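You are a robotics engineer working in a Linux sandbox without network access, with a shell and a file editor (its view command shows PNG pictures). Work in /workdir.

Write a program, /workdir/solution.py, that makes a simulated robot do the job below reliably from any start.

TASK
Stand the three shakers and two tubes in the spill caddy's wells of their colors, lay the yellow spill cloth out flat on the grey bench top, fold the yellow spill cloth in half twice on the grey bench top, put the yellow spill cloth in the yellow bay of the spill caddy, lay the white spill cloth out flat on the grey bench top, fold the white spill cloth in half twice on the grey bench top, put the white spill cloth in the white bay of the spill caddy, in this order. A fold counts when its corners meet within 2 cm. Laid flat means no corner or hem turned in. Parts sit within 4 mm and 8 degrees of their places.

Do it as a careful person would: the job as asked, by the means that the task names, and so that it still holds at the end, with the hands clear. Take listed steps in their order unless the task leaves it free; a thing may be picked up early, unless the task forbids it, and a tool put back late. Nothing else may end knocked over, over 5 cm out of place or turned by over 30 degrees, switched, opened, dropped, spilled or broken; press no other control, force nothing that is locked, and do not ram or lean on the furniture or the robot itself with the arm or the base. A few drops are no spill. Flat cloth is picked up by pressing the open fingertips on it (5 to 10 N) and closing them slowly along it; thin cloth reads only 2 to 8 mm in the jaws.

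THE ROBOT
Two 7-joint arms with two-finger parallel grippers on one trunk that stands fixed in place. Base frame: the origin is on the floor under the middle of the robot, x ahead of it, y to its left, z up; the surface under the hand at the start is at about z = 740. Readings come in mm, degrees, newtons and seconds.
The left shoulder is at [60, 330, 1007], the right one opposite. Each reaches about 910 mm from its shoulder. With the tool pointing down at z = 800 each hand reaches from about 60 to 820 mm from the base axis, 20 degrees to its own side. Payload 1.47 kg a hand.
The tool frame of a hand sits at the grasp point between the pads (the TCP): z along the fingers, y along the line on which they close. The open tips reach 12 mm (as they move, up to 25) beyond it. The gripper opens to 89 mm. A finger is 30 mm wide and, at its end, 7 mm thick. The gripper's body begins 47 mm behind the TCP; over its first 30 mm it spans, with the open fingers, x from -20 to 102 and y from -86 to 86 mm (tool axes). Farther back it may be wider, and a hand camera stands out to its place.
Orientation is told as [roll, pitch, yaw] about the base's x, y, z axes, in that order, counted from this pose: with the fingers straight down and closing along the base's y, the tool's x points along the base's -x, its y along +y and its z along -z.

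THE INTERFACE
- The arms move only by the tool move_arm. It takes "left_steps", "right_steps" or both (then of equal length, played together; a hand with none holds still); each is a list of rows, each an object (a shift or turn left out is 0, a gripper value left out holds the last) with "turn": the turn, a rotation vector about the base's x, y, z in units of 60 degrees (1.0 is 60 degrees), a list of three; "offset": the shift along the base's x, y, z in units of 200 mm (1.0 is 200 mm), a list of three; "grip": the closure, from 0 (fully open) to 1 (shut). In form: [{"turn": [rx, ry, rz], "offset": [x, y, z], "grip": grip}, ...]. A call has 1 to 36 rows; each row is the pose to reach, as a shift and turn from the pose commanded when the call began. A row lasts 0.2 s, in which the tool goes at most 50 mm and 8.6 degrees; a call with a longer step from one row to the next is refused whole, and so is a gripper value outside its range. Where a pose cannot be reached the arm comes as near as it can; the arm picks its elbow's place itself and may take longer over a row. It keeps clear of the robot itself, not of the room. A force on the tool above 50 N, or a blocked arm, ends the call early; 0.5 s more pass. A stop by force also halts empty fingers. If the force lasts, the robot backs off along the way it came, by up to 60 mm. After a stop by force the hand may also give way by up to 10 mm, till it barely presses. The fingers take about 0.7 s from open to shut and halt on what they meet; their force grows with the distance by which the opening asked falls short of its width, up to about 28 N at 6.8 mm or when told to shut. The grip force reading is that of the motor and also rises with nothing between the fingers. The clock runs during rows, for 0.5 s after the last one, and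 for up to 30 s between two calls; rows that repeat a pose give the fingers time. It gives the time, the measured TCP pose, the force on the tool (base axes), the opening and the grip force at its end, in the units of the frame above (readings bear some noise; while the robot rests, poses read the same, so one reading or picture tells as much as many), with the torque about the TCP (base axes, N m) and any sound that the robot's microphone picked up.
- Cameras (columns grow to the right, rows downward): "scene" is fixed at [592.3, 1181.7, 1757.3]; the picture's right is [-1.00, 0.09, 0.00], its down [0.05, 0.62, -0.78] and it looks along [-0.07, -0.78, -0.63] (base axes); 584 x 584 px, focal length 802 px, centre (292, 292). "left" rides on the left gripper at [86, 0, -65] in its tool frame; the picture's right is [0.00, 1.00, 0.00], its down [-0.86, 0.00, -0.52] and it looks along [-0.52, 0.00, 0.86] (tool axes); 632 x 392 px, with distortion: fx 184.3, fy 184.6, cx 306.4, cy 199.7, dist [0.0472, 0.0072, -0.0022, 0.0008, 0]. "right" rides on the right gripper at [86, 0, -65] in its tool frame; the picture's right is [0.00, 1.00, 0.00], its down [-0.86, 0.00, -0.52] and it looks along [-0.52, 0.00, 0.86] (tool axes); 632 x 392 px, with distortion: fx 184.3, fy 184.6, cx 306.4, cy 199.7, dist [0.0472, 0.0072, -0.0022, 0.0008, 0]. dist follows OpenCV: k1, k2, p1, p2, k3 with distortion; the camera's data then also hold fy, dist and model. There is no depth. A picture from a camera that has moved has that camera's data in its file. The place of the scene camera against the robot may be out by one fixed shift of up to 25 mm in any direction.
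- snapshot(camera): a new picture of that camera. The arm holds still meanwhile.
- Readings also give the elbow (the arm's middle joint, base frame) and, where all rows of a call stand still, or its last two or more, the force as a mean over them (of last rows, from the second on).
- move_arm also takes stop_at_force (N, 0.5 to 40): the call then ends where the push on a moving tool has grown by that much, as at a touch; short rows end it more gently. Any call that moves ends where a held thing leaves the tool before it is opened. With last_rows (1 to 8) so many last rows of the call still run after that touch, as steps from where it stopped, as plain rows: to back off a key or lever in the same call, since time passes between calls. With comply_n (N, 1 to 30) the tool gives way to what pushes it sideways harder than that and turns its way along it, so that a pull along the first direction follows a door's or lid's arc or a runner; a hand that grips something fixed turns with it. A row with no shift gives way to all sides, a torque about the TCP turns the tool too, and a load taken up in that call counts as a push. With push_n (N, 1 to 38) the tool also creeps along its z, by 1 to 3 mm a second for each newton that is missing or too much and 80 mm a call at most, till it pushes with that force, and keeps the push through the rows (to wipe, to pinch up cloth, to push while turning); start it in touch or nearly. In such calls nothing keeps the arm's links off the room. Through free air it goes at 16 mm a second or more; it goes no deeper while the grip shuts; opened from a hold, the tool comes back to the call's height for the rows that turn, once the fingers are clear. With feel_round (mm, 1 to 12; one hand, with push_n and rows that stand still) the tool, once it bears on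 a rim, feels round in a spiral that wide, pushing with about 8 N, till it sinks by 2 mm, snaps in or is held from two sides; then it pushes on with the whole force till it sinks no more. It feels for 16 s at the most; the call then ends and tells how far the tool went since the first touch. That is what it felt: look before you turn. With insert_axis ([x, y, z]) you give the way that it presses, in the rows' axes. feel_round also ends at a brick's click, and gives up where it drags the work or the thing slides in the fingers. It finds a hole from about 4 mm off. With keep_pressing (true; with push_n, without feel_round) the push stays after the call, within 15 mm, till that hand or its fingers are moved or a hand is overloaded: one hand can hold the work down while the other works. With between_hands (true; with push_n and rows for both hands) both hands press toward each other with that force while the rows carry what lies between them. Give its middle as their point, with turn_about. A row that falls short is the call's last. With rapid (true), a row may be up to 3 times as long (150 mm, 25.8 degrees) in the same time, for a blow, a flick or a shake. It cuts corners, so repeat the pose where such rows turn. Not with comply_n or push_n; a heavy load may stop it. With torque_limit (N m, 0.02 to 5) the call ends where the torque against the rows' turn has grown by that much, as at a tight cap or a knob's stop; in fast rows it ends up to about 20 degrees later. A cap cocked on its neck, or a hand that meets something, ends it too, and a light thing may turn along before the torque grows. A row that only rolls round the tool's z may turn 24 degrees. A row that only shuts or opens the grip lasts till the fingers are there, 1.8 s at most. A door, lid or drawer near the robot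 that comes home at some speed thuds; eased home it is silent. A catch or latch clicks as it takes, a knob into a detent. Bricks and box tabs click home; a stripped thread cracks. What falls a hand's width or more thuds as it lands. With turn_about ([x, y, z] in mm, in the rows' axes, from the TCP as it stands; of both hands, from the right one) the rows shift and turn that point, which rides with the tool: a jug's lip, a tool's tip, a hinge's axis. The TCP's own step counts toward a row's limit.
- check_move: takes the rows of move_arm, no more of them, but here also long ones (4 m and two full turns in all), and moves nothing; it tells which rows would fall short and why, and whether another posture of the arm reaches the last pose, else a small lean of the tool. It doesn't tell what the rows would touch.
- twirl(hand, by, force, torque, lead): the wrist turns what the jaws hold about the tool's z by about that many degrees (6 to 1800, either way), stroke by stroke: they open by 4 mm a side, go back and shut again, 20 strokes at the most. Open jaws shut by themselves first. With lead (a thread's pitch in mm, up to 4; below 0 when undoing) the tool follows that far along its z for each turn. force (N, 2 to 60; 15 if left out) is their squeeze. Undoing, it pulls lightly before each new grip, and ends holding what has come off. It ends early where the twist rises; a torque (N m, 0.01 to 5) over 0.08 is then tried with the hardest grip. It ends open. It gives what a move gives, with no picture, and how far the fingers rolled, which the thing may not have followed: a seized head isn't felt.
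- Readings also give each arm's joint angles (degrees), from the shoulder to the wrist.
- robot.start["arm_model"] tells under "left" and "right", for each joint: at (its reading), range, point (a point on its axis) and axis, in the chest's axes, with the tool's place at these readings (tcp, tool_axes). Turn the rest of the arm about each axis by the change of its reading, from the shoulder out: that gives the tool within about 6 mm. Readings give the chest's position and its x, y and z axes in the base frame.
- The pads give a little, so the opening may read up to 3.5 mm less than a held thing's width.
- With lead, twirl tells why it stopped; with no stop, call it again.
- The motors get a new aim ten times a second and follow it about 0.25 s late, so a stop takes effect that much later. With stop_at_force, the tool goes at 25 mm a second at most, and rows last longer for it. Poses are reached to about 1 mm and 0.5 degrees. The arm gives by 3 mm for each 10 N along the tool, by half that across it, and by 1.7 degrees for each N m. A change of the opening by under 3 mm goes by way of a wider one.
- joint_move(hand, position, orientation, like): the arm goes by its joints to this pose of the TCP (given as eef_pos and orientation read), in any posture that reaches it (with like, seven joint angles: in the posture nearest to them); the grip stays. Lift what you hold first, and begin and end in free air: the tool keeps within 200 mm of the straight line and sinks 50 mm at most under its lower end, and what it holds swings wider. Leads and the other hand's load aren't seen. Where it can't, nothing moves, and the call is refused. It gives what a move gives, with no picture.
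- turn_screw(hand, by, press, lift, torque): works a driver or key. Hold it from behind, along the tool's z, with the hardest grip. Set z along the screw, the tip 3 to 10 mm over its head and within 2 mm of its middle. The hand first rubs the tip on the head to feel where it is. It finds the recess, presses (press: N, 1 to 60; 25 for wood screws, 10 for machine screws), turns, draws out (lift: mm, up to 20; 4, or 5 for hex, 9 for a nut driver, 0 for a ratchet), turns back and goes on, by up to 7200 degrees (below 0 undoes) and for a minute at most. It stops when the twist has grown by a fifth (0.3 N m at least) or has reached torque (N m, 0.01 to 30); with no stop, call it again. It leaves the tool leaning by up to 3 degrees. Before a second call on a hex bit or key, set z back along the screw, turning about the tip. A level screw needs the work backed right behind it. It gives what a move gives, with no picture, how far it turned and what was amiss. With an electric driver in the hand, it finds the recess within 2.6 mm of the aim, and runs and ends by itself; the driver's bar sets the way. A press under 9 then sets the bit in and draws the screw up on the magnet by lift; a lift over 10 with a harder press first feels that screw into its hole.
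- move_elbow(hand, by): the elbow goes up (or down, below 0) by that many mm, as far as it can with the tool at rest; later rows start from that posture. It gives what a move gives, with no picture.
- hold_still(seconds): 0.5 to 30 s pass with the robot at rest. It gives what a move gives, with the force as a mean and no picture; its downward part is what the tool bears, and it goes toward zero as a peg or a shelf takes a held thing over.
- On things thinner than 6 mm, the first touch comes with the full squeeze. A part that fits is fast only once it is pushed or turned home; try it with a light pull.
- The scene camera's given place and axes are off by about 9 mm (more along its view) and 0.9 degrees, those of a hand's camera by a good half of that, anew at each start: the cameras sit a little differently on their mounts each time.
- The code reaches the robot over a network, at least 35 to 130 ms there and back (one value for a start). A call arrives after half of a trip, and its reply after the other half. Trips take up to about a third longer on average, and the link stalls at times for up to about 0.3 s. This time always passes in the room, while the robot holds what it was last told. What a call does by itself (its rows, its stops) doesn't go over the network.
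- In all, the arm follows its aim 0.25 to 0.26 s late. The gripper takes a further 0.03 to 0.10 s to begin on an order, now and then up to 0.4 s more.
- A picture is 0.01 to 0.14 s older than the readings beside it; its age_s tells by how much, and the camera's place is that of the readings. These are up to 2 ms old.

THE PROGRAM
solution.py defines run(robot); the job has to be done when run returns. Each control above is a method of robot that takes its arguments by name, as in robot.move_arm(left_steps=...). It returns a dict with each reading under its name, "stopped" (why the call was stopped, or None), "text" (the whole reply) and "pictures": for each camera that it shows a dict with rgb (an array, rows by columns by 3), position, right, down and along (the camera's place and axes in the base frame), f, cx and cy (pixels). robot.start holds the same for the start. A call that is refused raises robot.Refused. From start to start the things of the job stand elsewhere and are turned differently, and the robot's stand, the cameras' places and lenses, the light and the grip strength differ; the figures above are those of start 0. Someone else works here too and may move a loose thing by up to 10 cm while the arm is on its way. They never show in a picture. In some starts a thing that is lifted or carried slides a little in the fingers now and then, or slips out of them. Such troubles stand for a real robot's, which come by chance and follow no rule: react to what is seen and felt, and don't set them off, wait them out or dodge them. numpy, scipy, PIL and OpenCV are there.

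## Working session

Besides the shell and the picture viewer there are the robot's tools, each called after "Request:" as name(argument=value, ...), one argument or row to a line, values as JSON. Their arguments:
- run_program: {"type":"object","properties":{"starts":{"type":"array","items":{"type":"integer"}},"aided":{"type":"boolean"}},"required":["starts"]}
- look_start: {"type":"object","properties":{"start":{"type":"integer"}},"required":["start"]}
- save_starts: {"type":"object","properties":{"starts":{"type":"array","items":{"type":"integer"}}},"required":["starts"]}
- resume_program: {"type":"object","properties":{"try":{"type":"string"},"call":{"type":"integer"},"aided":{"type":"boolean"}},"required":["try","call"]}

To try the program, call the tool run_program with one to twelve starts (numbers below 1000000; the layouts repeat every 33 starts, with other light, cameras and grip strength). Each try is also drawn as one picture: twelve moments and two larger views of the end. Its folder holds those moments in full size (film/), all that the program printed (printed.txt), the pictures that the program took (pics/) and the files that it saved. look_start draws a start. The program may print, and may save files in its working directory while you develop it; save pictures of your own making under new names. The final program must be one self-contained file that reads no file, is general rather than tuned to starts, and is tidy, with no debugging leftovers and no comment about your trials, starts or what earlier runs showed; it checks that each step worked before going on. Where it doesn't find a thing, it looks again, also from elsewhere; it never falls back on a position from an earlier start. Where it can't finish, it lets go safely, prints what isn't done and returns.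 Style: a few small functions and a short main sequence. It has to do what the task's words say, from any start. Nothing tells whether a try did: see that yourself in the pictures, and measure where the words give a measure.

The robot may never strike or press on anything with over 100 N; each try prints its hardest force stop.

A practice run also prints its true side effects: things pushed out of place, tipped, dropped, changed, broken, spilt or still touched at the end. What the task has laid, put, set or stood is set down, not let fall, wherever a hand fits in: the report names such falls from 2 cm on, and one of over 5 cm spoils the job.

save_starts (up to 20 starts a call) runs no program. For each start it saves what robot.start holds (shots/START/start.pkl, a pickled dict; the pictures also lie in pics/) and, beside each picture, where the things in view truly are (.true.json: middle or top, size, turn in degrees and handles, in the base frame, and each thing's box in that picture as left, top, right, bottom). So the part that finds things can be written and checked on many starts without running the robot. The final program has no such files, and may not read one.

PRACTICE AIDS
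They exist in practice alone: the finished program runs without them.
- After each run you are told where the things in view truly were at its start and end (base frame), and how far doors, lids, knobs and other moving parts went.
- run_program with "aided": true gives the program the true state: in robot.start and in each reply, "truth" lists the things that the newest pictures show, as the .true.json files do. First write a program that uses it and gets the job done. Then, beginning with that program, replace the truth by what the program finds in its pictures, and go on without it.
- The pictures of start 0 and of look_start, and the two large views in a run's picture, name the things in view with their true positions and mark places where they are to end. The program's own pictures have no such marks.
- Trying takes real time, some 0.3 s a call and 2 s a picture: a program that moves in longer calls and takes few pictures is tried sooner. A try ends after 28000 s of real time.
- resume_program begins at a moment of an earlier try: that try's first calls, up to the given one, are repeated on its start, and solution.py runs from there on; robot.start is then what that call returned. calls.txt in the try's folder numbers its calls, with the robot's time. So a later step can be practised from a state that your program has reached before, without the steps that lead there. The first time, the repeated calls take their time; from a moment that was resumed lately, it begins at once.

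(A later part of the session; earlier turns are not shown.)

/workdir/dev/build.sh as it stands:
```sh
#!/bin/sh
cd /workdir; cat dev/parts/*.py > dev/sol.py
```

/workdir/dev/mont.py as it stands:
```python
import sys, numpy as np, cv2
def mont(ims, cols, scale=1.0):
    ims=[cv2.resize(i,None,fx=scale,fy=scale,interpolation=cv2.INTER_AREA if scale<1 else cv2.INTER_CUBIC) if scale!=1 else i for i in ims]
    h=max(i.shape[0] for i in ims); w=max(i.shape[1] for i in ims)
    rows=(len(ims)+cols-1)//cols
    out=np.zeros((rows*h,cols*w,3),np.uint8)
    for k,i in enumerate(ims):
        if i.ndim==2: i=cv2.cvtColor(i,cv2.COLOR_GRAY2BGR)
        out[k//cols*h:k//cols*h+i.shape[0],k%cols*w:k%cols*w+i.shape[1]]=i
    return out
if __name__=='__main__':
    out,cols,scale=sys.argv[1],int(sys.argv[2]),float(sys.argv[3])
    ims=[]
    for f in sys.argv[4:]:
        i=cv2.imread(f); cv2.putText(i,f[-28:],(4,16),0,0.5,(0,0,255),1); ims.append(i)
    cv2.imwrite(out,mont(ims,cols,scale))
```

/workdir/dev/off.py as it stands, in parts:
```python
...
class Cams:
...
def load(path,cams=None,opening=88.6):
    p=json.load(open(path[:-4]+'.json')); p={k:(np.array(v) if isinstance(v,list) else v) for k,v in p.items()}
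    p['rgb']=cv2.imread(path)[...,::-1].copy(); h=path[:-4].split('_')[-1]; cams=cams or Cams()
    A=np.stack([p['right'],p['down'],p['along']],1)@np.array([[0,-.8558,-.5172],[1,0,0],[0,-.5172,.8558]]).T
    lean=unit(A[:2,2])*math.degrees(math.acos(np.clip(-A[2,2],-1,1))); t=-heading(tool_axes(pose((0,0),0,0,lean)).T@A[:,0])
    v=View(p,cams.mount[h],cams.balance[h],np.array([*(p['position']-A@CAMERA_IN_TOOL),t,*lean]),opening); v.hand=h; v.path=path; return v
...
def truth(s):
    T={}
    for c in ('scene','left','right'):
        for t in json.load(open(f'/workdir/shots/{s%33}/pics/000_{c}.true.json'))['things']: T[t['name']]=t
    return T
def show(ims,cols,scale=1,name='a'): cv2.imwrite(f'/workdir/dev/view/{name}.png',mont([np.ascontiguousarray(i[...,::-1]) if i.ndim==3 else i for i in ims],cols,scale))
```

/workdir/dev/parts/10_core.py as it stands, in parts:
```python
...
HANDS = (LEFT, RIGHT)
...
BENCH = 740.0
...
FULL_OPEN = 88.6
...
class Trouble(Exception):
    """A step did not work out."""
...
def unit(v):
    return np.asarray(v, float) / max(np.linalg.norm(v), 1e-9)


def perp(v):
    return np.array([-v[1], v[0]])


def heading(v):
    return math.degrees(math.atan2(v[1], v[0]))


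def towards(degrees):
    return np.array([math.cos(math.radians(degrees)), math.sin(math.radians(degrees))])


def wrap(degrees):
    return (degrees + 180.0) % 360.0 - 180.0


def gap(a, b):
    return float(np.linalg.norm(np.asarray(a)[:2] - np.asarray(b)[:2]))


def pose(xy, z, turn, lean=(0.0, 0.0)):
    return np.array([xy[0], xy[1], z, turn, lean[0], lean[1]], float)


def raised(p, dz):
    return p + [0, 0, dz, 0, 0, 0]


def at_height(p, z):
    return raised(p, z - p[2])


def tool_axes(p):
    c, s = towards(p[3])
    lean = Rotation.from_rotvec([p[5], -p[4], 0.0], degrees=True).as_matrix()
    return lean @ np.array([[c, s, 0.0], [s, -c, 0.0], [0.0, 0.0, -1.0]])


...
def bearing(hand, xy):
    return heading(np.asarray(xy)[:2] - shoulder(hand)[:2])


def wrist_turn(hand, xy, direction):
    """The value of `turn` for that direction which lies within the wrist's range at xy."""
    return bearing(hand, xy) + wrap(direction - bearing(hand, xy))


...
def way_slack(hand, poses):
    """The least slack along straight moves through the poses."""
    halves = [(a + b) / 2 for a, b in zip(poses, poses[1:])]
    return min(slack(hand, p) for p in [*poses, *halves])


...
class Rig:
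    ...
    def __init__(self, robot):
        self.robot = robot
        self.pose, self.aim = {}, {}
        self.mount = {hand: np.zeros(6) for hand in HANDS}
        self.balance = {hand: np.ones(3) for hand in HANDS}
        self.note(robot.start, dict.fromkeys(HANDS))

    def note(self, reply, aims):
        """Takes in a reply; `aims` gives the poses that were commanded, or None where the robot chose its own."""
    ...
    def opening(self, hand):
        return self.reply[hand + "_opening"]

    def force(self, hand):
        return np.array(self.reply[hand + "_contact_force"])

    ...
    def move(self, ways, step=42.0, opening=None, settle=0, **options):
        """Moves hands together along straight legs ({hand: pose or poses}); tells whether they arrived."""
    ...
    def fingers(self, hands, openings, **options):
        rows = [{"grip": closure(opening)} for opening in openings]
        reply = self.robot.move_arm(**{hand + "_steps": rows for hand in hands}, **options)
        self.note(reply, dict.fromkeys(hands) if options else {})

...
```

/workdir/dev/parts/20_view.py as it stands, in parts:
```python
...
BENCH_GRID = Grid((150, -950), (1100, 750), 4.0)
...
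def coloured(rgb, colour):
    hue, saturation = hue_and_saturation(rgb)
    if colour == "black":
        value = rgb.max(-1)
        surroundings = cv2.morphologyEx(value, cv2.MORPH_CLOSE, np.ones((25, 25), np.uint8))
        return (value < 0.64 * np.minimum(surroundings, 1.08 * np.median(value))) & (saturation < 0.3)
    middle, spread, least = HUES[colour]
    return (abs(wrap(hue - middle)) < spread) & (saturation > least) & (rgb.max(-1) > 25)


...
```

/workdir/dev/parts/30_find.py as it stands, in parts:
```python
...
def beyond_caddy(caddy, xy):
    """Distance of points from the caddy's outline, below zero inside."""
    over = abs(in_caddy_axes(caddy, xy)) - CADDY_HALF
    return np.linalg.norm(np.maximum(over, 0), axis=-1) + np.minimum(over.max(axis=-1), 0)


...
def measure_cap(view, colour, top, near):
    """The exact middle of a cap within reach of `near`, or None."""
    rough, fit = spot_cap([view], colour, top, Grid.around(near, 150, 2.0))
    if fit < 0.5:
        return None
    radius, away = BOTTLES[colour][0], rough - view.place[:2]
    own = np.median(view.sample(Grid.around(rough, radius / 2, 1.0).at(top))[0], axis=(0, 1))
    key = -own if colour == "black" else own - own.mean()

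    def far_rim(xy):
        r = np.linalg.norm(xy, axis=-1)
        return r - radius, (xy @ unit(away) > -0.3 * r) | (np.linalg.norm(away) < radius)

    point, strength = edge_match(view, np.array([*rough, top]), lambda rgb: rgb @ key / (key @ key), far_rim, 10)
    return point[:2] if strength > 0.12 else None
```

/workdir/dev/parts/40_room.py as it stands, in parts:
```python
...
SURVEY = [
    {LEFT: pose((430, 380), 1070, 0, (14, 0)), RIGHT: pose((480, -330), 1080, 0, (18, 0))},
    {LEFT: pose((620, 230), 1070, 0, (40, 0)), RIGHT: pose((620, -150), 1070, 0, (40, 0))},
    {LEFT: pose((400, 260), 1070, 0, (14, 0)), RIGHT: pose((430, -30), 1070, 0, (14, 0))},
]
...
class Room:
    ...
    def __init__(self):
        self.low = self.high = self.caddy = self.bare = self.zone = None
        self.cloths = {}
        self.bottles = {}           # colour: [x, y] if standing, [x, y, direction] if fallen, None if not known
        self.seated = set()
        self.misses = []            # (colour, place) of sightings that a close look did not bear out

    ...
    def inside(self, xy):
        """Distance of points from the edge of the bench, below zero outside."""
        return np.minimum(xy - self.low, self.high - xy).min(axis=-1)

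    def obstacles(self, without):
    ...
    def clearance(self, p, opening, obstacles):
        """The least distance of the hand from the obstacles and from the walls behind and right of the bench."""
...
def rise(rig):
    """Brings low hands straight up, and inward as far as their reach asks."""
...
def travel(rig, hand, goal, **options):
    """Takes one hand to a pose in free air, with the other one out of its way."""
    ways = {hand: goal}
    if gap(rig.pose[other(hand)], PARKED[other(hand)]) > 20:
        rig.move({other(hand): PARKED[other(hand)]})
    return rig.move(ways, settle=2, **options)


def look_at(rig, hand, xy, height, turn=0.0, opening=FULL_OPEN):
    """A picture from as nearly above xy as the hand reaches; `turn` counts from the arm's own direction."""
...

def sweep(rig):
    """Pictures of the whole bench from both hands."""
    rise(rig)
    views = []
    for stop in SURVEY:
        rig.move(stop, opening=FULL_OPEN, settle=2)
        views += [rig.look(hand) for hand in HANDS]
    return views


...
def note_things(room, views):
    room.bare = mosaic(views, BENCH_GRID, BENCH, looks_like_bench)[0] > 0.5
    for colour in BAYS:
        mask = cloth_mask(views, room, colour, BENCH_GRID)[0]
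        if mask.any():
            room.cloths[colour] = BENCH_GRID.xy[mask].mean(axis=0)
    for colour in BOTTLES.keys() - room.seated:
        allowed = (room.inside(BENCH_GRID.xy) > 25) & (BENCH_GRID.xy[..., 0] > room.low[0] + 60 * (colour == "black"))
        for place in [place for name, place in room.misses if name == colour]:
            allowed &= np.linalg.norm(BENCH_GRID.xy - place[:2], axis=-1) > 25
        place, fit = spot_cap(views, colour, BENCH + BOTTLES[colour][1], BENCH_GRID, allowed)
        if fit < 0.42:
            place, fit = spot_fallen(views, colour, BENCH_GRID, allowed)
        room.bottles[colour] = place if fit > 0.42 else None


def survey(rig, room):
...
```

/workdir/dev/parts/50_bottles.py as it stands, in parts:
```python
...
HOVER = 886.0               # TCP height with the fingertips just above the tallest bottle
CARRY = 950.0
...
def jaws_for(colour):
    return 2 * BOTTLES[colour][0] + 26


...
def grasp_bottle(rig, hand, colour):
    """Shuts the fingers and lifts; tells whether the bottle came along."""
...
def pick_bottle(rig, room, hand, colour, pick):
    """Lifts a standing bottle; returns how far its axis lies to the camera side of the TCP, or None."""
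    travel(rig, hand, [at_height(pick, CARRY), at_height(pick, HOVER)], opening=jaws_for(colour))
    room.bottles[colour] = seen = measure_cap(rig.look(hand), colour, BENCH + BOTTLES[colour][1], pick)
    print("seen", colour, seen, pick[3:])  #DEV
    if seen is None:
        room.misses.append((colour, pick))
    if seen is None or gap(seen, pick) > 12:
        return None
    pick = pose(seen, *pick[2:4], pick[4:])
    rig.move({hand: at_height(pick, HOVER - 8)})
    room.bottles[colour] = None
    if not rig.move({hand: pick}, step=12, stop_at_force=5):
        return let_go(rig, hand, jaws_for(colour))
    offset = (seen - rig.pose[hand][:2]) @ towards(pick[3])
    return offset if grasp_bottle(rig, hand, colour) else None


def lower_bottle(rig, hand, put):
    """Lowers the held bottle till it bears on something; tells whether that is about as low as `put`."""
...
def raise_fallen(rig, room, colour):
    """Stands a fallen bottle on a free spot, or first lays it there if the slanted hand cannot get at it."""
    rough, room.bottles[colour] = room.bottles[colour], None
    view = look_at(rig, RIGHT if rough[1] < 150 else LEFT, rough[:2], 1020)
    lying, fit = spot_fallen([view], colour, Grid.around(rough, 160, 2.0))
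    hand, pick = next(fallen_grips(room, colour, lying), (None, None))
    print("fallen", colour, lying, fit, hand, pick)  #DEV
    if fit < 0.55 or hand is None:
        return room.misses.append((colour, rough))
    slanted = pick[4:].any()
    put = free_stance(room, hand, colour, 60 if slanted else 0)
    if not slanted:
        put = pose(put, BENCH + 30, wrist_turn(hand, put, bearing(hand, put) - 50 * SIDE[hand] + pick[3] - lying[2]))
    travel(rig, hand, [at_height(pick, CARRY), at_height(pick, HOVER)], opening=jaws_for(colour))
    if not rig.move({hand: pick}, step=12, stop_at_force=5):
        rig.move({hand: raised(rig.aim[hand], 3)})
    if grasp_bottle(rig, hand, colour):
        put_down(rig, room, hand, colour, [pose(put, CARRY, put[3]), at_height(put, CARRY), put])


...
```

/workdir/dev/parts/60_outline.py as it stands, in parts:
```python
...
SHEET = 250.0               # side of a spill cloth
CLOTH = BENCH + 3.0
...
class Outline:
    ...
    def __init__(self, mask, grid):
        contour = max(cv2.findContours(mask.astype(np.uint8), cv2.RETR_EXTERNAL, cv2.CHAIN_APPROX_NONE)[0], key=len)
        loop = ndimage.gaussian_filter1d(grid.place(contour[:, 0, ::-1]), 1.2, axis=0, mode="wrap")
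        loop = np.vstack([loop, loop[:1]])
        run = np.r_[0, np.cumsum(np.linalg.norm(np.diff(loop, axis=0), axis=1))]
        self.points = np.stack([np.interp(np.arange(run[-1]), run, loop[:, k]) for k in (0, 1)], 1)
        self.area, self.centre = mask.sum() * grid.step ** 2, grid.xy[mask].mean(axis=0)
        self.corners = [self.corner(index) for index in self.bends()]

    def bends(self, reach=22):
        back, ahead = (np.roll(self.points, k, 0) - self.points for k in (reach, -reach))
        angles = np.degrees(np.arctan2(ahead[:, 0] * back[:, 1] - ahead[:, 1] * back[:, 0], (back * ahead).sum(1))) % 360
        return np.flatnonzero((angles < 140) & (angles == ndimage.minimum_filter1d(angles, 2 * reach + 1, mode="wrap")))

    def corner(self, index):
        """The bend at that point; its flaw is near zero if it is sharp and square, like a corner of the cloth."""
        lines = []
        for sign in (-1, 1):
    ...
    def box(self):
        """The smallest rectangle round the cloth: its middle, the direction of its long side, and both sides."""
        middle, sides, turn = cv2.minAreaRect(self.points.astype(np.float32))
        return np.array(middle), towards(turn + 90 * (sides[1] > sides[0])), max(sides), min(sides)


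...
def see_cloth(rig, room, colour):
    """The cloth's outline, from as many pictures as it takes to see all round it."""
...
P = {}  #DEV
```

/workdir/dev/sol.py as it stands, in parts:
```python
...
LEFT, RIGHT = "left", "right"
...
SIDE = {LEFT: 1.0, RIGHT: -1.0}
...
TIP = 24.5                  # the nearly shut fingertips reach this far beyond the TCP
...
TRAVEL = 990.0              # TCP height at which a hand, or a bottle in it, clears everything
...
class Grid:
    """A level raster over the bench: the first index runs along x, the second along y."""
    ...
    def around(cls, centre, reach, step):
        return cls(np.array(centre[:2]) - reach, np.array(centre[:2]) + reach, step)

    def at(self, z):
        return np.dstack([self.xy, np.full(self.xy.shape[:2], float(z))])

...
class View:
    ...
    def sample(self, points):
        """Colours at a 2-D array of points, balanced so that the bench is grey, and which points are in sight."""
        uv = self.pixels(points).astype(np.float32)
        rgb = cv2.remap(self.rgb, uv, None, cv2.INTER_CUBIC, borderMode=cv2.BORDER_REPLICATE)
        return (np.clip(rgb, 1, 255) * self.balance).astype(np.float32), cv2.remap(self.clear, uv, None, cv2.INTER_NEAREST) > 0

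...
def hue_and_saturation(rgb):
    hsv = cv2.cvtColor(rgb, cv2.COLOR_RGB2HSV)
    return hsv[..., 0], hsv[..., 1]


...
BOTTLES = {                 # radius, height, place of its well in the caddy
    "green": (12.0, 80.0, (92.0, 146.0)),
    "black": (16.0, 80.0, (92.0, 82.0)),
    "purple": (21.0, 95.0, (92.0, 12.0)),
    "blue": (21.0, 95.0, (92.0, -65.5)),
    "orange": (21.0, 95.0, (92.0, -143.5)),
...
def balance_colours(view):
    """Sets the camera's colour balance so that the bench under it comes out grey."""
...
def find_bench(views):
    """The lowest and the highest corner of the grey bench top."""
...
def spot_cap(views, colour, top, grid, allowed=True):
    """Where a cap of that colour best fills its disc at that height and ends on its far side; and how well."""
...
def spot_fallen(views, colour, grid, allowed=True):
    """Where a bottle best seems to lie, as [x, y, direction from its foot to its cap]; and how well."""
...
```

```bash
cd /workdir/dev; python3 - <<'E'
import re
p='parts/20_view.py'; s=open(p).read()
s=s.replace("""        return (value < 0.64 * np.minimum(surroundings, 1.08 * np.median(value))) & (saturation < 0.3)""",
"""        usual = np.median(value[value > 0.5 * np.percentile(value, 90)])
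        return (value < 0.68 * np.minimum(surroundings, 1.12 * usual)) & (saturation < 0.3)""")
open(p,'w').write(s)
p='parts/40_room.py'; s=open(p).read()
s=s.replace("""        for place in [place for name, place in room.misses if name == colour]:
            allowed &= np.linalg.norm(BENCH_GRID.xy - place[:2], axis=-1) > 25
        place, fit = spot_cap(views, colour, BENCH + BOTTLES[colour][1], BENCH_GRID, allowed)
        if fit < 0.42:
            place, fit = spot_fallen(views, colour, BENCH_GRID, allowed)
        room.bottles[colour] = place if fit > 0.42 else None
""","""        for place in [place for name, place in room.misses if name == colour]:
            allowed = allowed * np.where(np.linalg.norm(BENCH_GRID.xy - place[:2], axis=-1) < 25, 0.6, 1.0)
        place, fit = spot_cap(views, colour, BENCH + BOTTLES[colour][1], BENCH_GRID, allowed)
        if fit < 0.42:
            lying, lying_fit = spot_fallen(views, colour, BENCH_GRID, allowed)
            place, fit = (lying, lying_fit) if lying_fit > fit + 0.12 else (place, fit)
        room.bottles[colour] = place if fit > 0.15 else None
""")
s=s.replace('''def sweep(rig):
    """Pictures of the whole bench from both hands."""
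    rise(rig)
    views = []
    for stop in SURVEY:
        rig.move(stop, opening=FULL_OPEN, settle=2)
''','''def sweep(rig):
    """Pictures of the whole bench from both hands, each time from somewhat different places."""
    rise(rig)
    views, shift = [], next(rig.sweep_shifts)
    for stop in SURVEY:
        rig.move({hand: p + [*shift, 0, 0, 0, 0] for hand, p in stop.items()}, opening=FULL_OPEN, settle=2)
''')
open(p,'w').write(s)
p='parts/10_core.py'; s=open(p).read()
s=s.replace("""        self.note(robot.start, dict.fromkeys(HANDS))
""","""        self.sweep_shifts = itertools.cycle([(0, 0), (-50, 60), (-20, -70)])
        self.note(robot.start, dict.fromkeys(HANDS))
""")
open(p,'w').write(s)
p='parts/50_bottles.py'; s=open(p).read()
s=s.replace("""    offset = (seen - rig.pose[hand][:2]) @ towards(pick[3])
    return offset if grasp_bottle(rig, hand, colour) else None
""","""    offset = (seen - rig.pose[hand][:2]) @ towards(pick[3])
    if grasp_bottle(rig, hand, colour):
        return offset
    return room.misses.append((colour, pick))
""")
open(p,'w').write(s)
E
sh build.sh; cat > t10.py <<'E'
from off import *
for run in sorted(glob.glob('/workdir/runs/013_start*')):
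    s=int(run.split('start')[-1]); T=truth(s); c=np.array(T['black waste bag tube']['centre'])
    cams=Cams(); V=[load(f,cams) for f in sorted(glob.glob(run+'/pics/*_[lr]*t.png'))[2:11]]
    for v in V[4:6]: balance_colours(v)
    lo,hi=find_bench(V[:6]); ok=(BENCH_GRID.xy>lo+[60,25]).all(-1)&(BENCH_GRID.xy<hi-25).all(-1); far=np.linalg.norm(BENCH_GRID.xy-c[:2],axis=-1)>25
    p,f=spot_cap(V,'black',820,BENCH_GRID,ok&~far); q,g=spot_cap(V,'black',820,BENCH_GRID,ok&far); l,h=spot_fallen(V,'black',BENCH_GRID,ok)
    print(run[-11:],f'| {gap(p,c):2.0f} {f:.2f} false {g:.2f} {q.round()} fallen {h:.2f} {gap(l,c):.0f}')
E
python3 t10.py; grep -vE "^ +#|TEXT" ../runs/013_start27/log.txt | cut -c1-130 | awk '/^zone/{exit} 1' | head -40
```

```text
/013_start0 |  5 0.79 false 0.37 [ 285. -590.] fallen 0.48 356
013_start10 |  4 0.74 false 0.20 [ 262. -414.] fallen 0.49 10
013_start13 |  4 0.79 false 0.41 [657. 370.] fallen 0.55 5
013_start16 |  3 0.65 false 0.50 [ 260. -454.] fallen 0.51 21
/013_start2 |  2 0.71 false 0.39 [657. 371.] fallen 0.45 174
013_start20 |  6 0.69 false 0.24 [ 286. -486.] fallen 0.44 369
013_start26 |  2 0.74 false 0.15 [ 339. -148.] fallen 0.54 35
013_start27 |  7 0.56 false 0.47 [674. 106.] fallen 0.59 6
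013_start31 |  8 0.31 false 0.28 [669.  46.] fallen 0.52 367
/013_start4 |  9 0.67 false 0.34 [671.  56.] fallen 0.57 264
/013_start5 |  6 0.83 false 0.32 [ 298. -219.] fallen 0.47 7
/013_start9 |  1 0.71 false 0.39 [ 267. -209.] fallen 0.40 196
{'side': 50}
bench [ 210. -782.] [990. 410.] caddy [ 587.2 -410.2   28.8] mount [-3.6  2.6 -6.9 -0.1 -0.2 -0.3]
transfer ('black', True) {'green': array([676.5, 192.5]), 'black': array([ 578.4, -118.4]), 'purple': array([678. ,  37.6]), 'blue
seen black [ 578.  -115.4] [82.2  0.   0. ]
well black [ 628.6 -294.1] -0.5065036687347494 [ 587.4 -410.2   28.8]
transfer ('blue', True) {'green': array([676.5, 192.5]), 'purple': array([678. ,  37.6]), 'blue': array([714.5, -80.4]), 'orange':
seen blue [716.2 -79.9] [20.9 14.   5.3]
well blue [ 700.1 -423.8] 0.09422915301503922 [ 588.  -410.5   28.7]
transfer ('purple', True) {'green': array([676.5, 192.5]), 'purple': array([678. ,  37.6]), 'orange': array([ 447.4, -140.9])} ('r
seen purple [680.2  41.5] [30.7 12.9  7.7]
transfer ('orange', True) {'green': array([676.1, 192.5]), 'purple': array([680.4,  35.4]), 'orange': array([ 447.6, -140.9])} ('r
seen orange [ 448.2 -139.9] [26.  13.5  6.6]
well orange [ 737.2 -492.4] 0.021059842206188457 [ 587.6 -410.6   28.7]
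transfer ('purple', True) {'green': array([676.1, 192.5]), 'purple': array([680.4,  35.4])} ('right', array([680.4,  35.4, 820. , 
seen purple [683.3  38.3] [30.5 12.9  7.6]
well purple [ 662.1 -355.5] 0.03351551275235685 [ 587.2 -410.3   28.7]
transfer ('green', True) {'green': array([676.1, 192.5])} ('right', array([676.1, 192.5, 805. ,  40.3,  21.4,  18.1]), array([ 598
seen green None [40.3 21.4 18.1]
transfer None {'green': array([703.5, 165.8, 136. ])} None
fallen green [642.8 201.4 356. ] 0.6805013418197632 left [642.8 201.4 767.   -4.    0.    0. ]
transfer None {'green': None} None
transfer None {'green': array([702.2, 164.4, 136. ])} None
fallen green [692.6 192.5 168. ] 0.680198073387146 left [692.6 192.5 767.  -12.    0.    0. ]
transfer None {'green': array([702.3, 165.1, 136. ])} None
fallen green [643.6 199.6 348. ] 0.6876422166824341 left [643.6 199.6 767.  -12.    0.    0. ]
transfer None {'green': None} None
transfer None {'green': array([700.5, 150.5, 136. ])} None
fallen green [691.1 180.1 168. ] 0.6814387440681458 left [691.1 180.1 767.  -12.    0.    0. ]
transfer None {'green': array([633. , 145.7, 200. ])} None
fallen green [630.  139.3 204. ] 0.96277916431427 right [609.9 130.4 771.  204.   27.4  12.2]
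transfer ('green', True) {'green': array([520.7, -12. ])} ('right', array([520.7, -12. , 805. ,  34.6,   0. ,   0. ]), array([ 598
seen green [521.8 -10.5] [34.6  0.   0. ]
well green [ 597.5 -238. ] -0.8035326963829108 [ 587.1 -410.2   28.7]
BOTTLES DONE
```

```bash
cd /workdir; grep -B2 -A16 "seen green None" runs/013_start27/log.txt | sed -E 's/ J\[[^]]*\]//g; s/ E\[[^]]*\]//g; s/, /,/g'| cut -c1-140 | grep -E "snap|seen|fallen"; f=$(grep -B1 "seen green None" runs/013_start27/log.txt | head -1 | awk '{print $3}'); g=$(grep -B1 "^fallen" runs/013_start27/log.txt | grep snap | awk '{print "runs/013_start27/"$3}' | head -3); python3 dev/mont.py dev/view/a.png 2 1 runs/013_start27/$f $g
```

```text
   #87 snap pics/109_right.png
seen green None [40.3 21.4 18.1]
   #90 snap pics/113_left.png
   #91 snap pics/114_right.png
   #93 snap pics/116_left.png
   #94 snap pics/117_right.png
   #96 snap pics/120_left.png
   #97 snap pics/121_right.png
   #100 snap pics/124_left.png
fallen green [642.8 201.4 356. ] 0.6805013418197632 left [642.8 201.4 767.   -4.    0.    0. ]
```

View /workdir/dev/view/a.png

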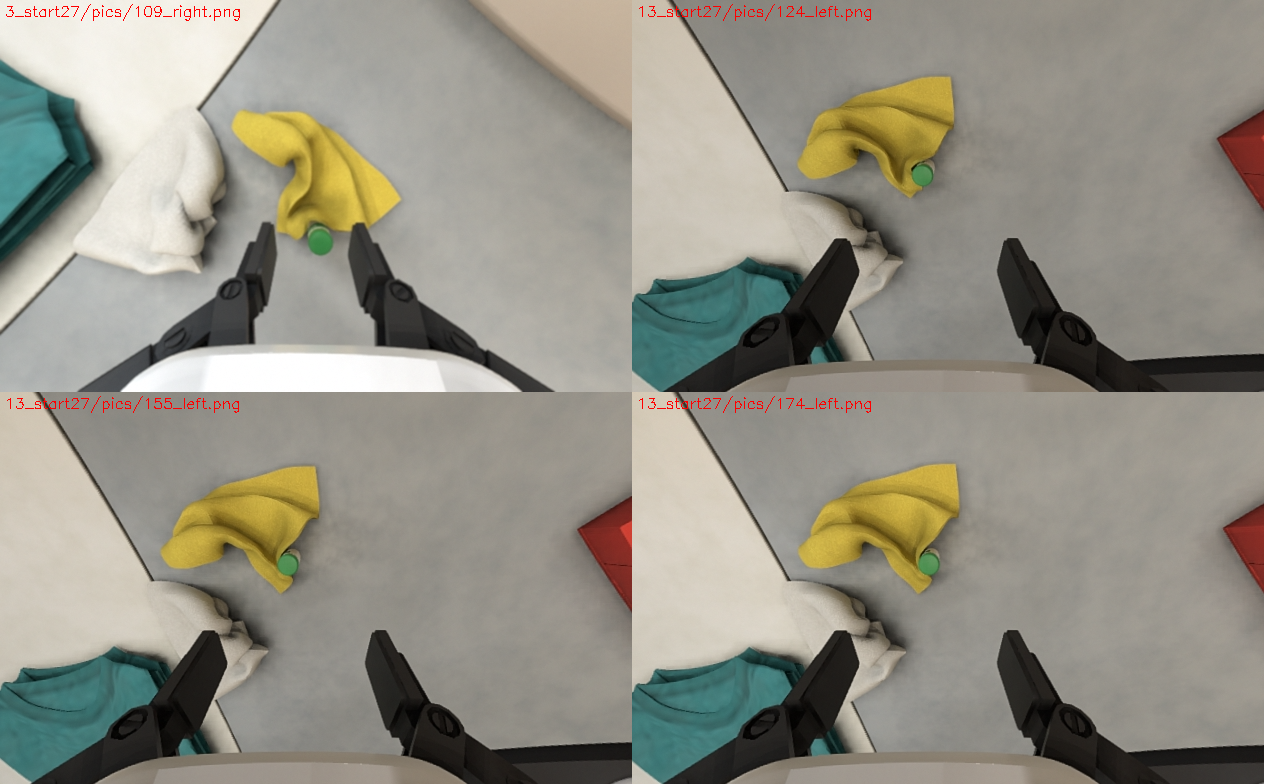

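```bash
cd /workdir/dev; python3 - <<'E'
p='parts/30_find.py'; s=open(p).read()
s=s.replace("""    key = -own if colour == "black" else own - own.mean()

""","""    contrast = np.linalg.norm(np.median(view.sample(Grid.around(rough, 60, 4.0).at(top))[0], axis=(0, 1)) - own)

    def likeness(rgb):
        return -np.minimum(np.linalg.norm(rgb - own, axis=-1) / contrast, 1)

""").replace("lambda rgb: rgb @ key / (key @ key), far_rim, 10)","likeness, far_rim, 10)")
open(p,'w').write(s)
p='parts/40_room.py'; s=open(p).read()
s=s.replace("if lying_fit > fit + 0.12 else","if lying_fit > fit + 0.28 else")
open(p,'w').write(s)
p='parts/50_bottles.py'; s=open(p).read()
s=s.replace("""    view = look_at(rig, RIGHT if rough[1] < 150 else LEFT, rough[:2], 1020)
    lying, fit = spot_fallen([view], colour, Grid.around(rough, 160, 2.0))
""","""    views = [look_at(rig, RIGHT if rough[1] < 150 else LEFT, rough[:2] + shift, 1030) for shift in ((0, 45), (-30, -45))]
    standing, fit = spot_cap(views, colour, BENCH + BOTTLES[colour][1], Grid.around(rough, 160, 2.0))
    if fit > 0.55:
        room.bottles[colour] = standing
        return
    lying, fit = spot_fallen(views, colour, Grid.around(rough, 160, 2.0))
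""")
open(p,'w').write(s)
E
sh build.sh; cat > t10.py <<'E'
from off import *
import re
np.set_printoptions(precision=1,suppress=True)
E=[]
for run in sorted(glob.glob('/workdir/runs/013_start*')):
    L=open(run+'/log.txt').read().split('\n'); cams=Cams()
    V=[load(f,cams) for f in sorted(glob.glob(run+'/pics/*_[lr]*t.png'))[2:8]]
    for v in V[4:6]: balance_colours(v)
    m=[l for l in L if l.startswith('bench')][0].split('mount')[1]; cams.mount['right'][:]=[float(x) for x in m.strip(' []').split()]
    for i,l in enumerate(L):
        if l.startswith('seen'):
            c=l.split()[1]; v=load(run+'/'+L[i-1].split()[-1],cams,jaws_for(c))
            old=None if 'None' in l else np.array([float(x) for x in l.split('[')[1].split(']')[0].split()])
            new=measure_cap(v,c,BENCH+BOTTLES[c][1],v.place[:2] if old is None else old)
            if old is None or new is None or gap(old,new)>0.8: print(run[-7:],c,old,new)
            else: E.append(gap(old,new))
print(len(E),np.mean(E))
E
python3 t10.py
```

```text
_start0 green [745.2 135.5] [744.4 135. ]
_start0 purple [809.5  47. ] [808.2  46.1]
start26 purple [609.4 258.1] [613.2 261.1]
start27 green None [670.8 188.5]
62 0.2744479383151489
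```

```bash
cd /workdir/dev; python3 - <<'E'
from off import *
for s,n in ((26,'purple absorbent shaker'),(0,'purple absorbent shaker'),(0,'green test strip tube'),(27,'green test strip tube')): print(s,n,truth(s)[n]['centre'])
E
grep -B1 "seen purple" ../runs/013_start26/log.txt
```

```text
26 purple absorbent shaker [607.0, 258.0, 787.0]
0 purple absorbent shaker [808.0, 47.0, 787.0]
0 green test strip tube [744.0, 136.0, 780.0]
27 green test strip tube [674.0, 185.0, 780.0]
   #66 snap pics/084_right.png
seen purple [609.4 258.1] [47.1 19.1 20.5]
```

```bash
cd /workdir/dev; python3 - <<'E'
p='parts/30_find.py'; s=open(p).read()
a=s.index("    contrast = np.linalg.norm(np.median"); b=s.index("    def far_rim")
s=s[:a]+"""    key = -own if colour == "black" else own - own.mean()

    def likeness(rgb):
        on_cloth = (abs(hue_and_saturation(rgb)[0] - 60) < 20) & (colour != "black")
        return ~on_cloth * (rgb @ key) / (key @ key)

"""+s[b:]
open(p,'w').write(s)
E
sh build.sh; python3 t10.py
```

```text
start26 purple [609.4 258.1] [611.6 258.9]
start27 green None None
64 0.14440269341688478
```

```bash
cd /workdir/dev; cat > t11.py <<'E'
from off import *
ims=[]
for run,f,c,near in (('013_start27','109_right','green',(674,185)),('013_start26','084_right','purple',(607,258))):
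    cams=Cams(); run='/workdir/runs/'+run
    V=[load(f,cams) for f in sorted(glob.glob(run+'/pics/*_[lr]*t.png'))[2:8]]
    for v in V[4:6]: balance_colours(v)
    m=[l for l in open(run+'/log.txt') if l.startswith('bench')][0].split('mount')[1]; cams.mount['right'][:]=[float(x) for x in m.strip(' []\n').split()]
    v=load(run+f'/pics/{f}.png',cams,jaws_for(c)); top=BENCH+BOTTLES[c][1]
    print(spot_cap([v],c,top,Grid.around(near,150,2.0)), spot_cap([v],c,top,Grid.around(v.place,150,2.0)),measure_cap(v,c,top,near),v.place)
    rgb,seen=v.sample(Grid.around(near,45,0.25).at(top)); rgb[~seen]*=.5; ims.append(np.clip(rgb,0,255).astype('u1')[::-1,::-1])
show(ims,2)
E
python3 t11.py
```

```text
(array([674.20540639, 187.52348722]), 0.8266944534306514) (array([675.66725745, 188.95996135]), 0.7995484708757566) None [705.59079 227.5363  992.83378]
(array([608.91516979, 258.34836989]), 0.9438245171569626) (array([609.76081223, 258.83178963]), 0.9445186915572252) [611.39204422 258.81174239] [641.35336 285.12396 974.45505]
```

View /workdir/dev/view/a.png

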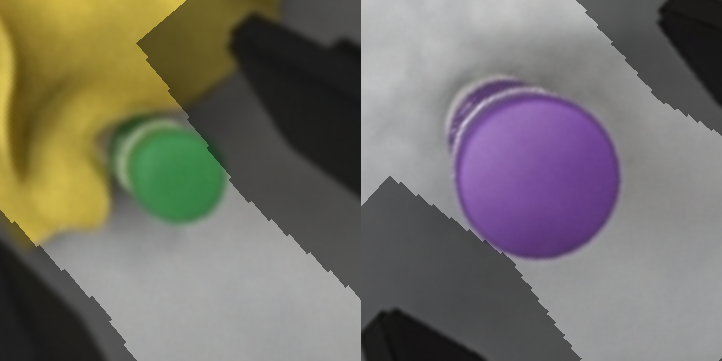

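```bash
cd /workdir/dev; python3 - <<'E'
p='parts/30_find.py'; s=open(p).read()
a=s.index("    def likeness(rgb):"); b=s.index("    def far_rim")
s=s[:a]+s[b:]
s=s.replace("likeness, far_rim, 10)","lambda rgb: rgb @ key / (key @ key), far_rim, 10)")
s=s.replace("    return point[:2] if strength > 0.12 else None","    return point[:2] if strength > 0.12 else rough if fit > 0.75 else None")
open(p,'w').write(s)
p='parts/50_bottles.py'; s=open(p).read()
s=s.replace("""    travel(rig, hand, [at_height(pick, CARRY), at_height(pick, HOVER)], opening=jaws_for(colour))
    room.bottles[colour] = seen""","""    travel(rig, hand, [at_height(pick, CARRY), at_height(pick, HOVER)], opening=FULL_OPEN)
    room.bottles[colour] = seen""")
s=s.replace("    rig.move({hand: at_height(pick, HOVER - 8)})\n","    rig.move({hand: at_height(pick, HOVER - 8)}, opening=jaws_for(colour), settle=2)\n")
open(p,'w').write(s)

p='parts/60_outline.py'; s=open(p).read()
s=s.replace("""        self.corners = [self.corner(index) for index in self.bends()]
""","""        self.corners = [self.corner(index) for index in self.bends()]

    def depth(self, xy):
        \"\"\"How far a point lies inside the outline; below zero outside.\"\"\"
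        return cv2.pointPolygonTest(self.points.astype(np.float32), (float(xy[0]), float(xy[1])), True)

    def between(self, first, second):
        \"\"\"The points from one corner anticlockwise to another.\"\"\"
        return np.roll(self.points, -first.index, 0)[:(second.index - first.index) % len(self.points) + 1]
""")
open(p,'w').write(s)
E
cat > parts/70_cloth.py <<'E'
# ---------------------------------------------------------------- handling a cloth

TOUCH = CLOTH + TIP + 0.5   # TCP height with the fingertips on flat cloth
PINCH = 50.0                # opening from which a pleat is pinched up
ABOVE = 880.0
OUT, HOME = np.array([1.0, 0.0]), np.array([-1.0, 0.0])


def choose_zone(room, colour):
    """The middle of the free lane on the bench in which that cloth is laid out and folded."""
    xy = BENCH_GRID.xy[BENCH_GRID.xy[..., 0] < 680]
    right = max([room.low[1], *xy[beyond_caddy(room.caddy, xy) < 8][:, 1]])
    left = room.high[1] - (160 if colour == "yellow" else 20)
    y = (left + right) / 2 if left - right < 440 else np.clip(20, right + 220, left - 220)
    room.zone = np.array([room.low[0] + 200, y])


def holding(rig, hands):
    return all(rig.opening(hand) > 1.2 for hand in hands)


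def release(rig, hands, opening=PINCH):
    """Opens the fingers and draws them back along the tool, then up."""
    rig.fingers(hands, [opening])
    clear = {hand: rig.aim[hand] - [*(45 * tool_axes(rig.aim[hand])[:, 2]), 0, 0, 0] for hand in hands}
    rig.move({hand: [p, pose(p, max(ABOVE + 40, p[2]), p[3])] for hand, p in clear.items()}, step=25)


def hover(rig, grips, width=PINCH):
    if len(grips) == 1:
        (hand, p), = grips.items()
        travel(rig, hand, [at_height(p, TRAVEL - 30), at_height(p, ABOVE)], opening=width)
    else:
        rig.move({hand: [at_height(p, TRAVEL - 30), at_height(p, ABOVE)] for hand, p in grips.items()}, opening=width, settle=1)


def pinch(rig, grips, width=PINCH, force=7):
    """Pinches up a pleat under each hovering hand; a hand that comes up empty tries again, wider and harder."""
    empty = dict(grips)
    for wider, push in ((0, force), (14, 10)):
        rig.move({hand: raised(p, 24) for hand, p in empty.items()}, step=25, settle=1, opening=width + wider)
        rig.move(empty, step=6)
        rig.fingers(list(empty), [width + wider, width + wider, width / 2, 0], push_n=push)
        empty = {hand: p for hand, p in grips.items() if not holding(rig, [hand])}
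        if not empty:
            return True
        rig.move({hand: raised(rig.aim[hand], 24) for hand in empty})
    release(rig, list(grips))
    return False


def laying_way(end, direction, hang, run):
    """Poses that brush cloth hanging that far below the fingers over the bench, and trail it to `end`."""
    profile = [(run, hang + 22), (run - 15, hang - 12), (0.75 * hang + 20, hang - 28), (35, 26), (0, 0)]
    return [end + [*(-back * direction), up, 0, 0, 0] for back, up in profile]


def drag_out(rig, room, outline):
    """Lifts the cloth by its best corner till it hangs free, and draws it out along the lane."""
    options = []
    for corner in outline.corners:
        inward = unit(corner.back + corner.ahead)
        spot = corner.place + inward * np.clip(27 / math.tan(math.radians(min(corner.angle, 120) / 2)) + 9, 32, 55)
        for hand, flip, lean in itertools.product(HANDS, (0, 180), (0, 15, 30)):
            p = pose(spot, TOUCH + 3 * lean / 15, wrist_turn(hand, spot, heading(inward) + flip), lean * towards(bearing(hand, spot)))
            reach = way_slack(hand, [p, at_height(p, TRAVEL - 30)])
            if reach > 3 and room.inside(spot) > 30 and room.clearance(p, PINCH, room.obstacles(None)) > 5:
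                options.append((doubt(corner) + room.chance.random() / 2 + lean / 20 - min(reach, 60) / 200, hand, p, inward))
    if not options:
        raise Trouble("no corner of the cloth is within reach")
    _, hand, p, inward = min(options, key=lambda option: option[0])
    hover(rig, {hand: p})
    if not pinch(rig, {hand: p}):
        return
    x, y = room.low[0] + 85, room.zone[1]
    turn = wrist_turn(hand, room.zone, p[3] + P.get("facing", 0) - heading(inward))
    if abs(turn - bearing(hand, room.zone)) > 135:
        turn = wrist_turn(hand, room.zone, turn + 180)
    print("drag", hand, p, turn)  #DEV
    lift = [at_height(p, 860), at_height(p, 950), pose((x + 290, y), 1090, turn, (20, 0))]
    if rig.move({hand: lift}, step=35, settle=3):
        rig.move({hand: [pose((x + 300, y), 1070, turn, (20, 0)), pose((x + 40, y), 810, turn), pose((x, y), TOUCH + 6, turn)]}, step=28)
    release(rig, [hand])


def doubt(corner):
    """Near zero for what looks like a free corner of the cloth; pointed tips mostly hide one."""
    return min(corner.flaw, 1.4 if corner.angle < 75 else 2.2)


def end_grip(outline, corner, side, chord, turning):
    """The spot nearest to a corner where both fingers, closing across the rim, stand on cloth; and the rim's way."""
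    rim = side if side @ chord > 0.8 and corner.flaw < 1.5 else chord
    inward = turning * perp(rim)
    for along, deep in sorted(itertools.product(range(20, 84, 5), range(29, 60, 5)), key=lambda step: step[0] + 1.5 * step[1]):
        spot = corner.place + along * rim + deep * inward
        if all(outline.depth(spot + u * rim + v * inward) > 0 for u in (-8, 8) for v in (-25, 27)):
            return spot, heading(-rim)
    return None


def hem_way(room, turns, width, direction):
    """The ways of both hands that lay a hanging sheet down along the lane."""
    end = room.low[0] + (95 if direction[0] < 0 else 375)
    return {hand: laying_way(pose((end, room.zone[1] + SIDE[hand] * width / 2), TOUCH + 5, turns[hand]), direction, 216, P.get("run", 300))
            for hand in HANDS}


def edge_grips(room, outline, first, second):
    """Poses for both hands on the rim between two corners, their turns and the direction for laying it; or None.

    The sheet is laid toward the strip of cloth outside the grips, which would otherwise end up turned over.
    """
    chord = unit(second.place - first.place)
    ends = [end_grip(outline, first, first.ahead, chord, 1), end_grip(outline, second, second.back, -chord, -1)]
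    if None in ends:
        return None
    width = gap(ends[0][0], ends[1][0])
    for order, direction in sorted(((ends, HOME), (ends[::-1], OUT)), key=lambda way: way[0][1][0][1] - way[0][0][0][1] + 30 * way[1][0]):
        swing = wrap(90 - heading(order[0][0] - order[1][0]))
        for flips in ((0, 0), (180, 0), (0, 180)) if abs(swing) < 110 else ():
            grips, turns = {}, {}
            for hand, (spot, outward), flip in zip(HANDS, order, flips):
                grips[hand] = pose(spot, TOUCH, wrist_turn(hand, spot, outward + flip))
                turns[hand] = grips[hand][3] + swing + wrap(90 * SIDE[hand] + flip - grips[hand][3] - swing)
            ways = hem_way(room, turns, width, direction)
            if width > 135 + sum(flips) / 3.6 and all(
                    way_slack(hand, [grips[hand], at_height(grips[hand], TRAVEL - 30), *ways[hand]]) > 0
                    and room.clearance(grips[hand], PINCH, room.obstacles(None)) > 5 for hand in HANDS):
                return grips, turns, direction
    return None


def find_hem(room, outline):
    """A plan for lifting the cloth by the two corners that most likely end one hem, or None."""
    rated = []
    for first, second in itertools.permutations(outline.corners, 2):
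        length = gap(first.place, second.place)
        outside = (first.place - outline.between(first, second)) @ perp(unit(second.place - first.place))
        if 175 < length < 285 and outside.max() < 45:
            odd = doubt(first) + doubt(second) + abs(length - SHEET + 5) / 35 + (outside.max() - outside.min()) / 25
            rated.append((odd + room.chance.random() / 2, first, second))
    plans = (edge_grips(room, outline, first, second) for _, first, second in sorted(rated, key=lambda pair: pair[0]))
    return next((plan for plan in plans if plan is not None), None)


def lay_out(rig, room, grips, turns, direction):
    """Lifts the cloth by one hem with both hands, draws the hem taut and lays the sheet down."""
    hover(rig, grips)
    if not pinch(rig, grips):
        return
    width = gap(*grips.values())
    way = hem_way(room, turns, width, direction)
    if rig.move({hand: [at_height(grips[hand], 900), way[hand][0]] for hand in HANDS}, step=30, settle=3):
        for _ in range(10):
            pull = (rig.force(RIGHT) - rig.force(LEFT))[1] / 2
            if pull > 1.2 or width > SHEET - 30:
                break
            width += 7
            rig.move({hand: way[0] for hand, way in hem_way(room, turns, width, direction).items()}, settle=3)
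        print("taut", width, pull, direction, grips)  #DEV
        rig.move({hand: way[1:] for hand, way in hem_way(room, turns, width - 5, direction).items()}, step=25)
    release(rig, HANDS)


def is_flat(outline):
    _, _, length, width = outline.box()
    square = len(outline.corners) == 4 and all(corner.flaw < 0.9 for corner in outline.corners)
    return square and width > SHEET - 10 and outline.area > 0.95 * length * width


def flatten(rig, room, colour):
    """Lays the cloth out by its hems till it is flat; where that does not help, draws it out by one corner."""
    areas = []
    for _ in range(P.get("tries", 10)):
        outline = see_cloth(rig, room, colour)
        if is_flat(outline):
            return outline
        areas.append(outline.area)
        stuck = len(areas) > 2 and areas[-1] < min(1.08 * max(areas[-3:-1]), 0.75 * SHEET ** 2)
        plan = None if stuck else find_hem(room, outline)
        P["tag"] = "drag" if plan is None else "lay"  #DEV
        if plan is None:
            drag_out(rig, room, outline)
            areas.clear()
        else:
            lay_out(rig, room, *plan)
        room.cloths[colour] = room.zone + [30, 0]
    raise Trouble(f"the {colour} cloth does not lie flat")


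def fold_over(rig, grips, ends, width, force, lean):
    """Pinches a ridge along the line of the fold, lifts it till both halves hang, and trails them to `ends`."""
    hover(rig, grips, width)
    if not pinch(rig, grips, width, force):
        return
    ways = {hand: laying_way(raised(end, lean / 3), HOME, (SHEET - width) / 2 - 8, P.get("foldrun", 230)) for hand, end in ends.items()}
    for way in ways.values():
        way[-2][4:] = way[-1][4:] = lean * OUT
    if rig.move({hand: [raised(p, 125), raised(ways[hand][0], 12)] for hand, p in grips.items()}, step=20, settle=2):
        P.get("hang", lambda: 0)()  #DEV
        rig.move(ways, step=20)
    release(rig, list(grips), P.get("letgo", 36))


def first_fold(rig, room, outline):
    middle, axis, _, _ = outline.box()
    line = max((axis, -axis, perp(axis), -perp(axis)), key=lambda v: v[1])
    reach = SHEET / 2 - P.get("inset", 34)
    grips, ends = {}, {}
    for hand in HANDS:
        spot = middle + SIDE[hand] * reach * line
        grips[hand] = pose(spot, TOUCH, wrist_turn(hand, spot, heading(SIDE[hand] * line)))
        ends[hand] = pose((room.low[0] + 85, room.zone[1] + SIDE[hand] * reach), TOUCH + 11, 90 * SIDE[hand])
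    fold_over(rig, grips, ends, PINCH, 7, P.get("lean1", 0))


def second_fold(rig, room, outline):
    middle, axis, _, _ = outline.box()
    across = -perp(axis * np.sign(axis[1]))
    grip = pose(middle - across * P.get("toridge", 0), TOUCH + 4, wrist_turn(RIGHT, middle, heading(across)))
    end = pose((room.low[0] + 110, room.zone[1]), TOUCH + 18, 90)
    fold_over(rig, {RIGHT: grip}, {RIGHT: end}, P.get("w2", PINCH), P.get("f2", 7), P.get("lean2", 0))
E
sed -i 's/        self.cloths = {}$/        self.cloths = {}\n        self.chance = np.random.default_rng(0)/' parts/40_room.py; sh build.sh; cat t9.py | head -30
```

```text
from off import *
np.set_printoptions(precision=0,suppress=True)
os.chdir('/tmp'); os.system('rm -f o_*.png')
for s in (0,4,9,27,22,29):
    V=views(f'011_start{s}'); balance_colours(V[6]); balance_colours(V[7]); V=V[2:8]; T=truth(s); r=Room(); r.low,r.high=find_bench(V); r.caddy=spot_caddy(V); r.seated=set(BOTTLES); note_things(r,V)
    print(s,r.cloths,[T[c+' spill cloth']['centre'] for c in BAYS])
    for c in BAYS:
        g=Grid.around(r.cloths[c],330,1.5); m,seen=cloth_mask(V[::2],r,c,g); o=report(Outline(m,g),V[::2],c)
```

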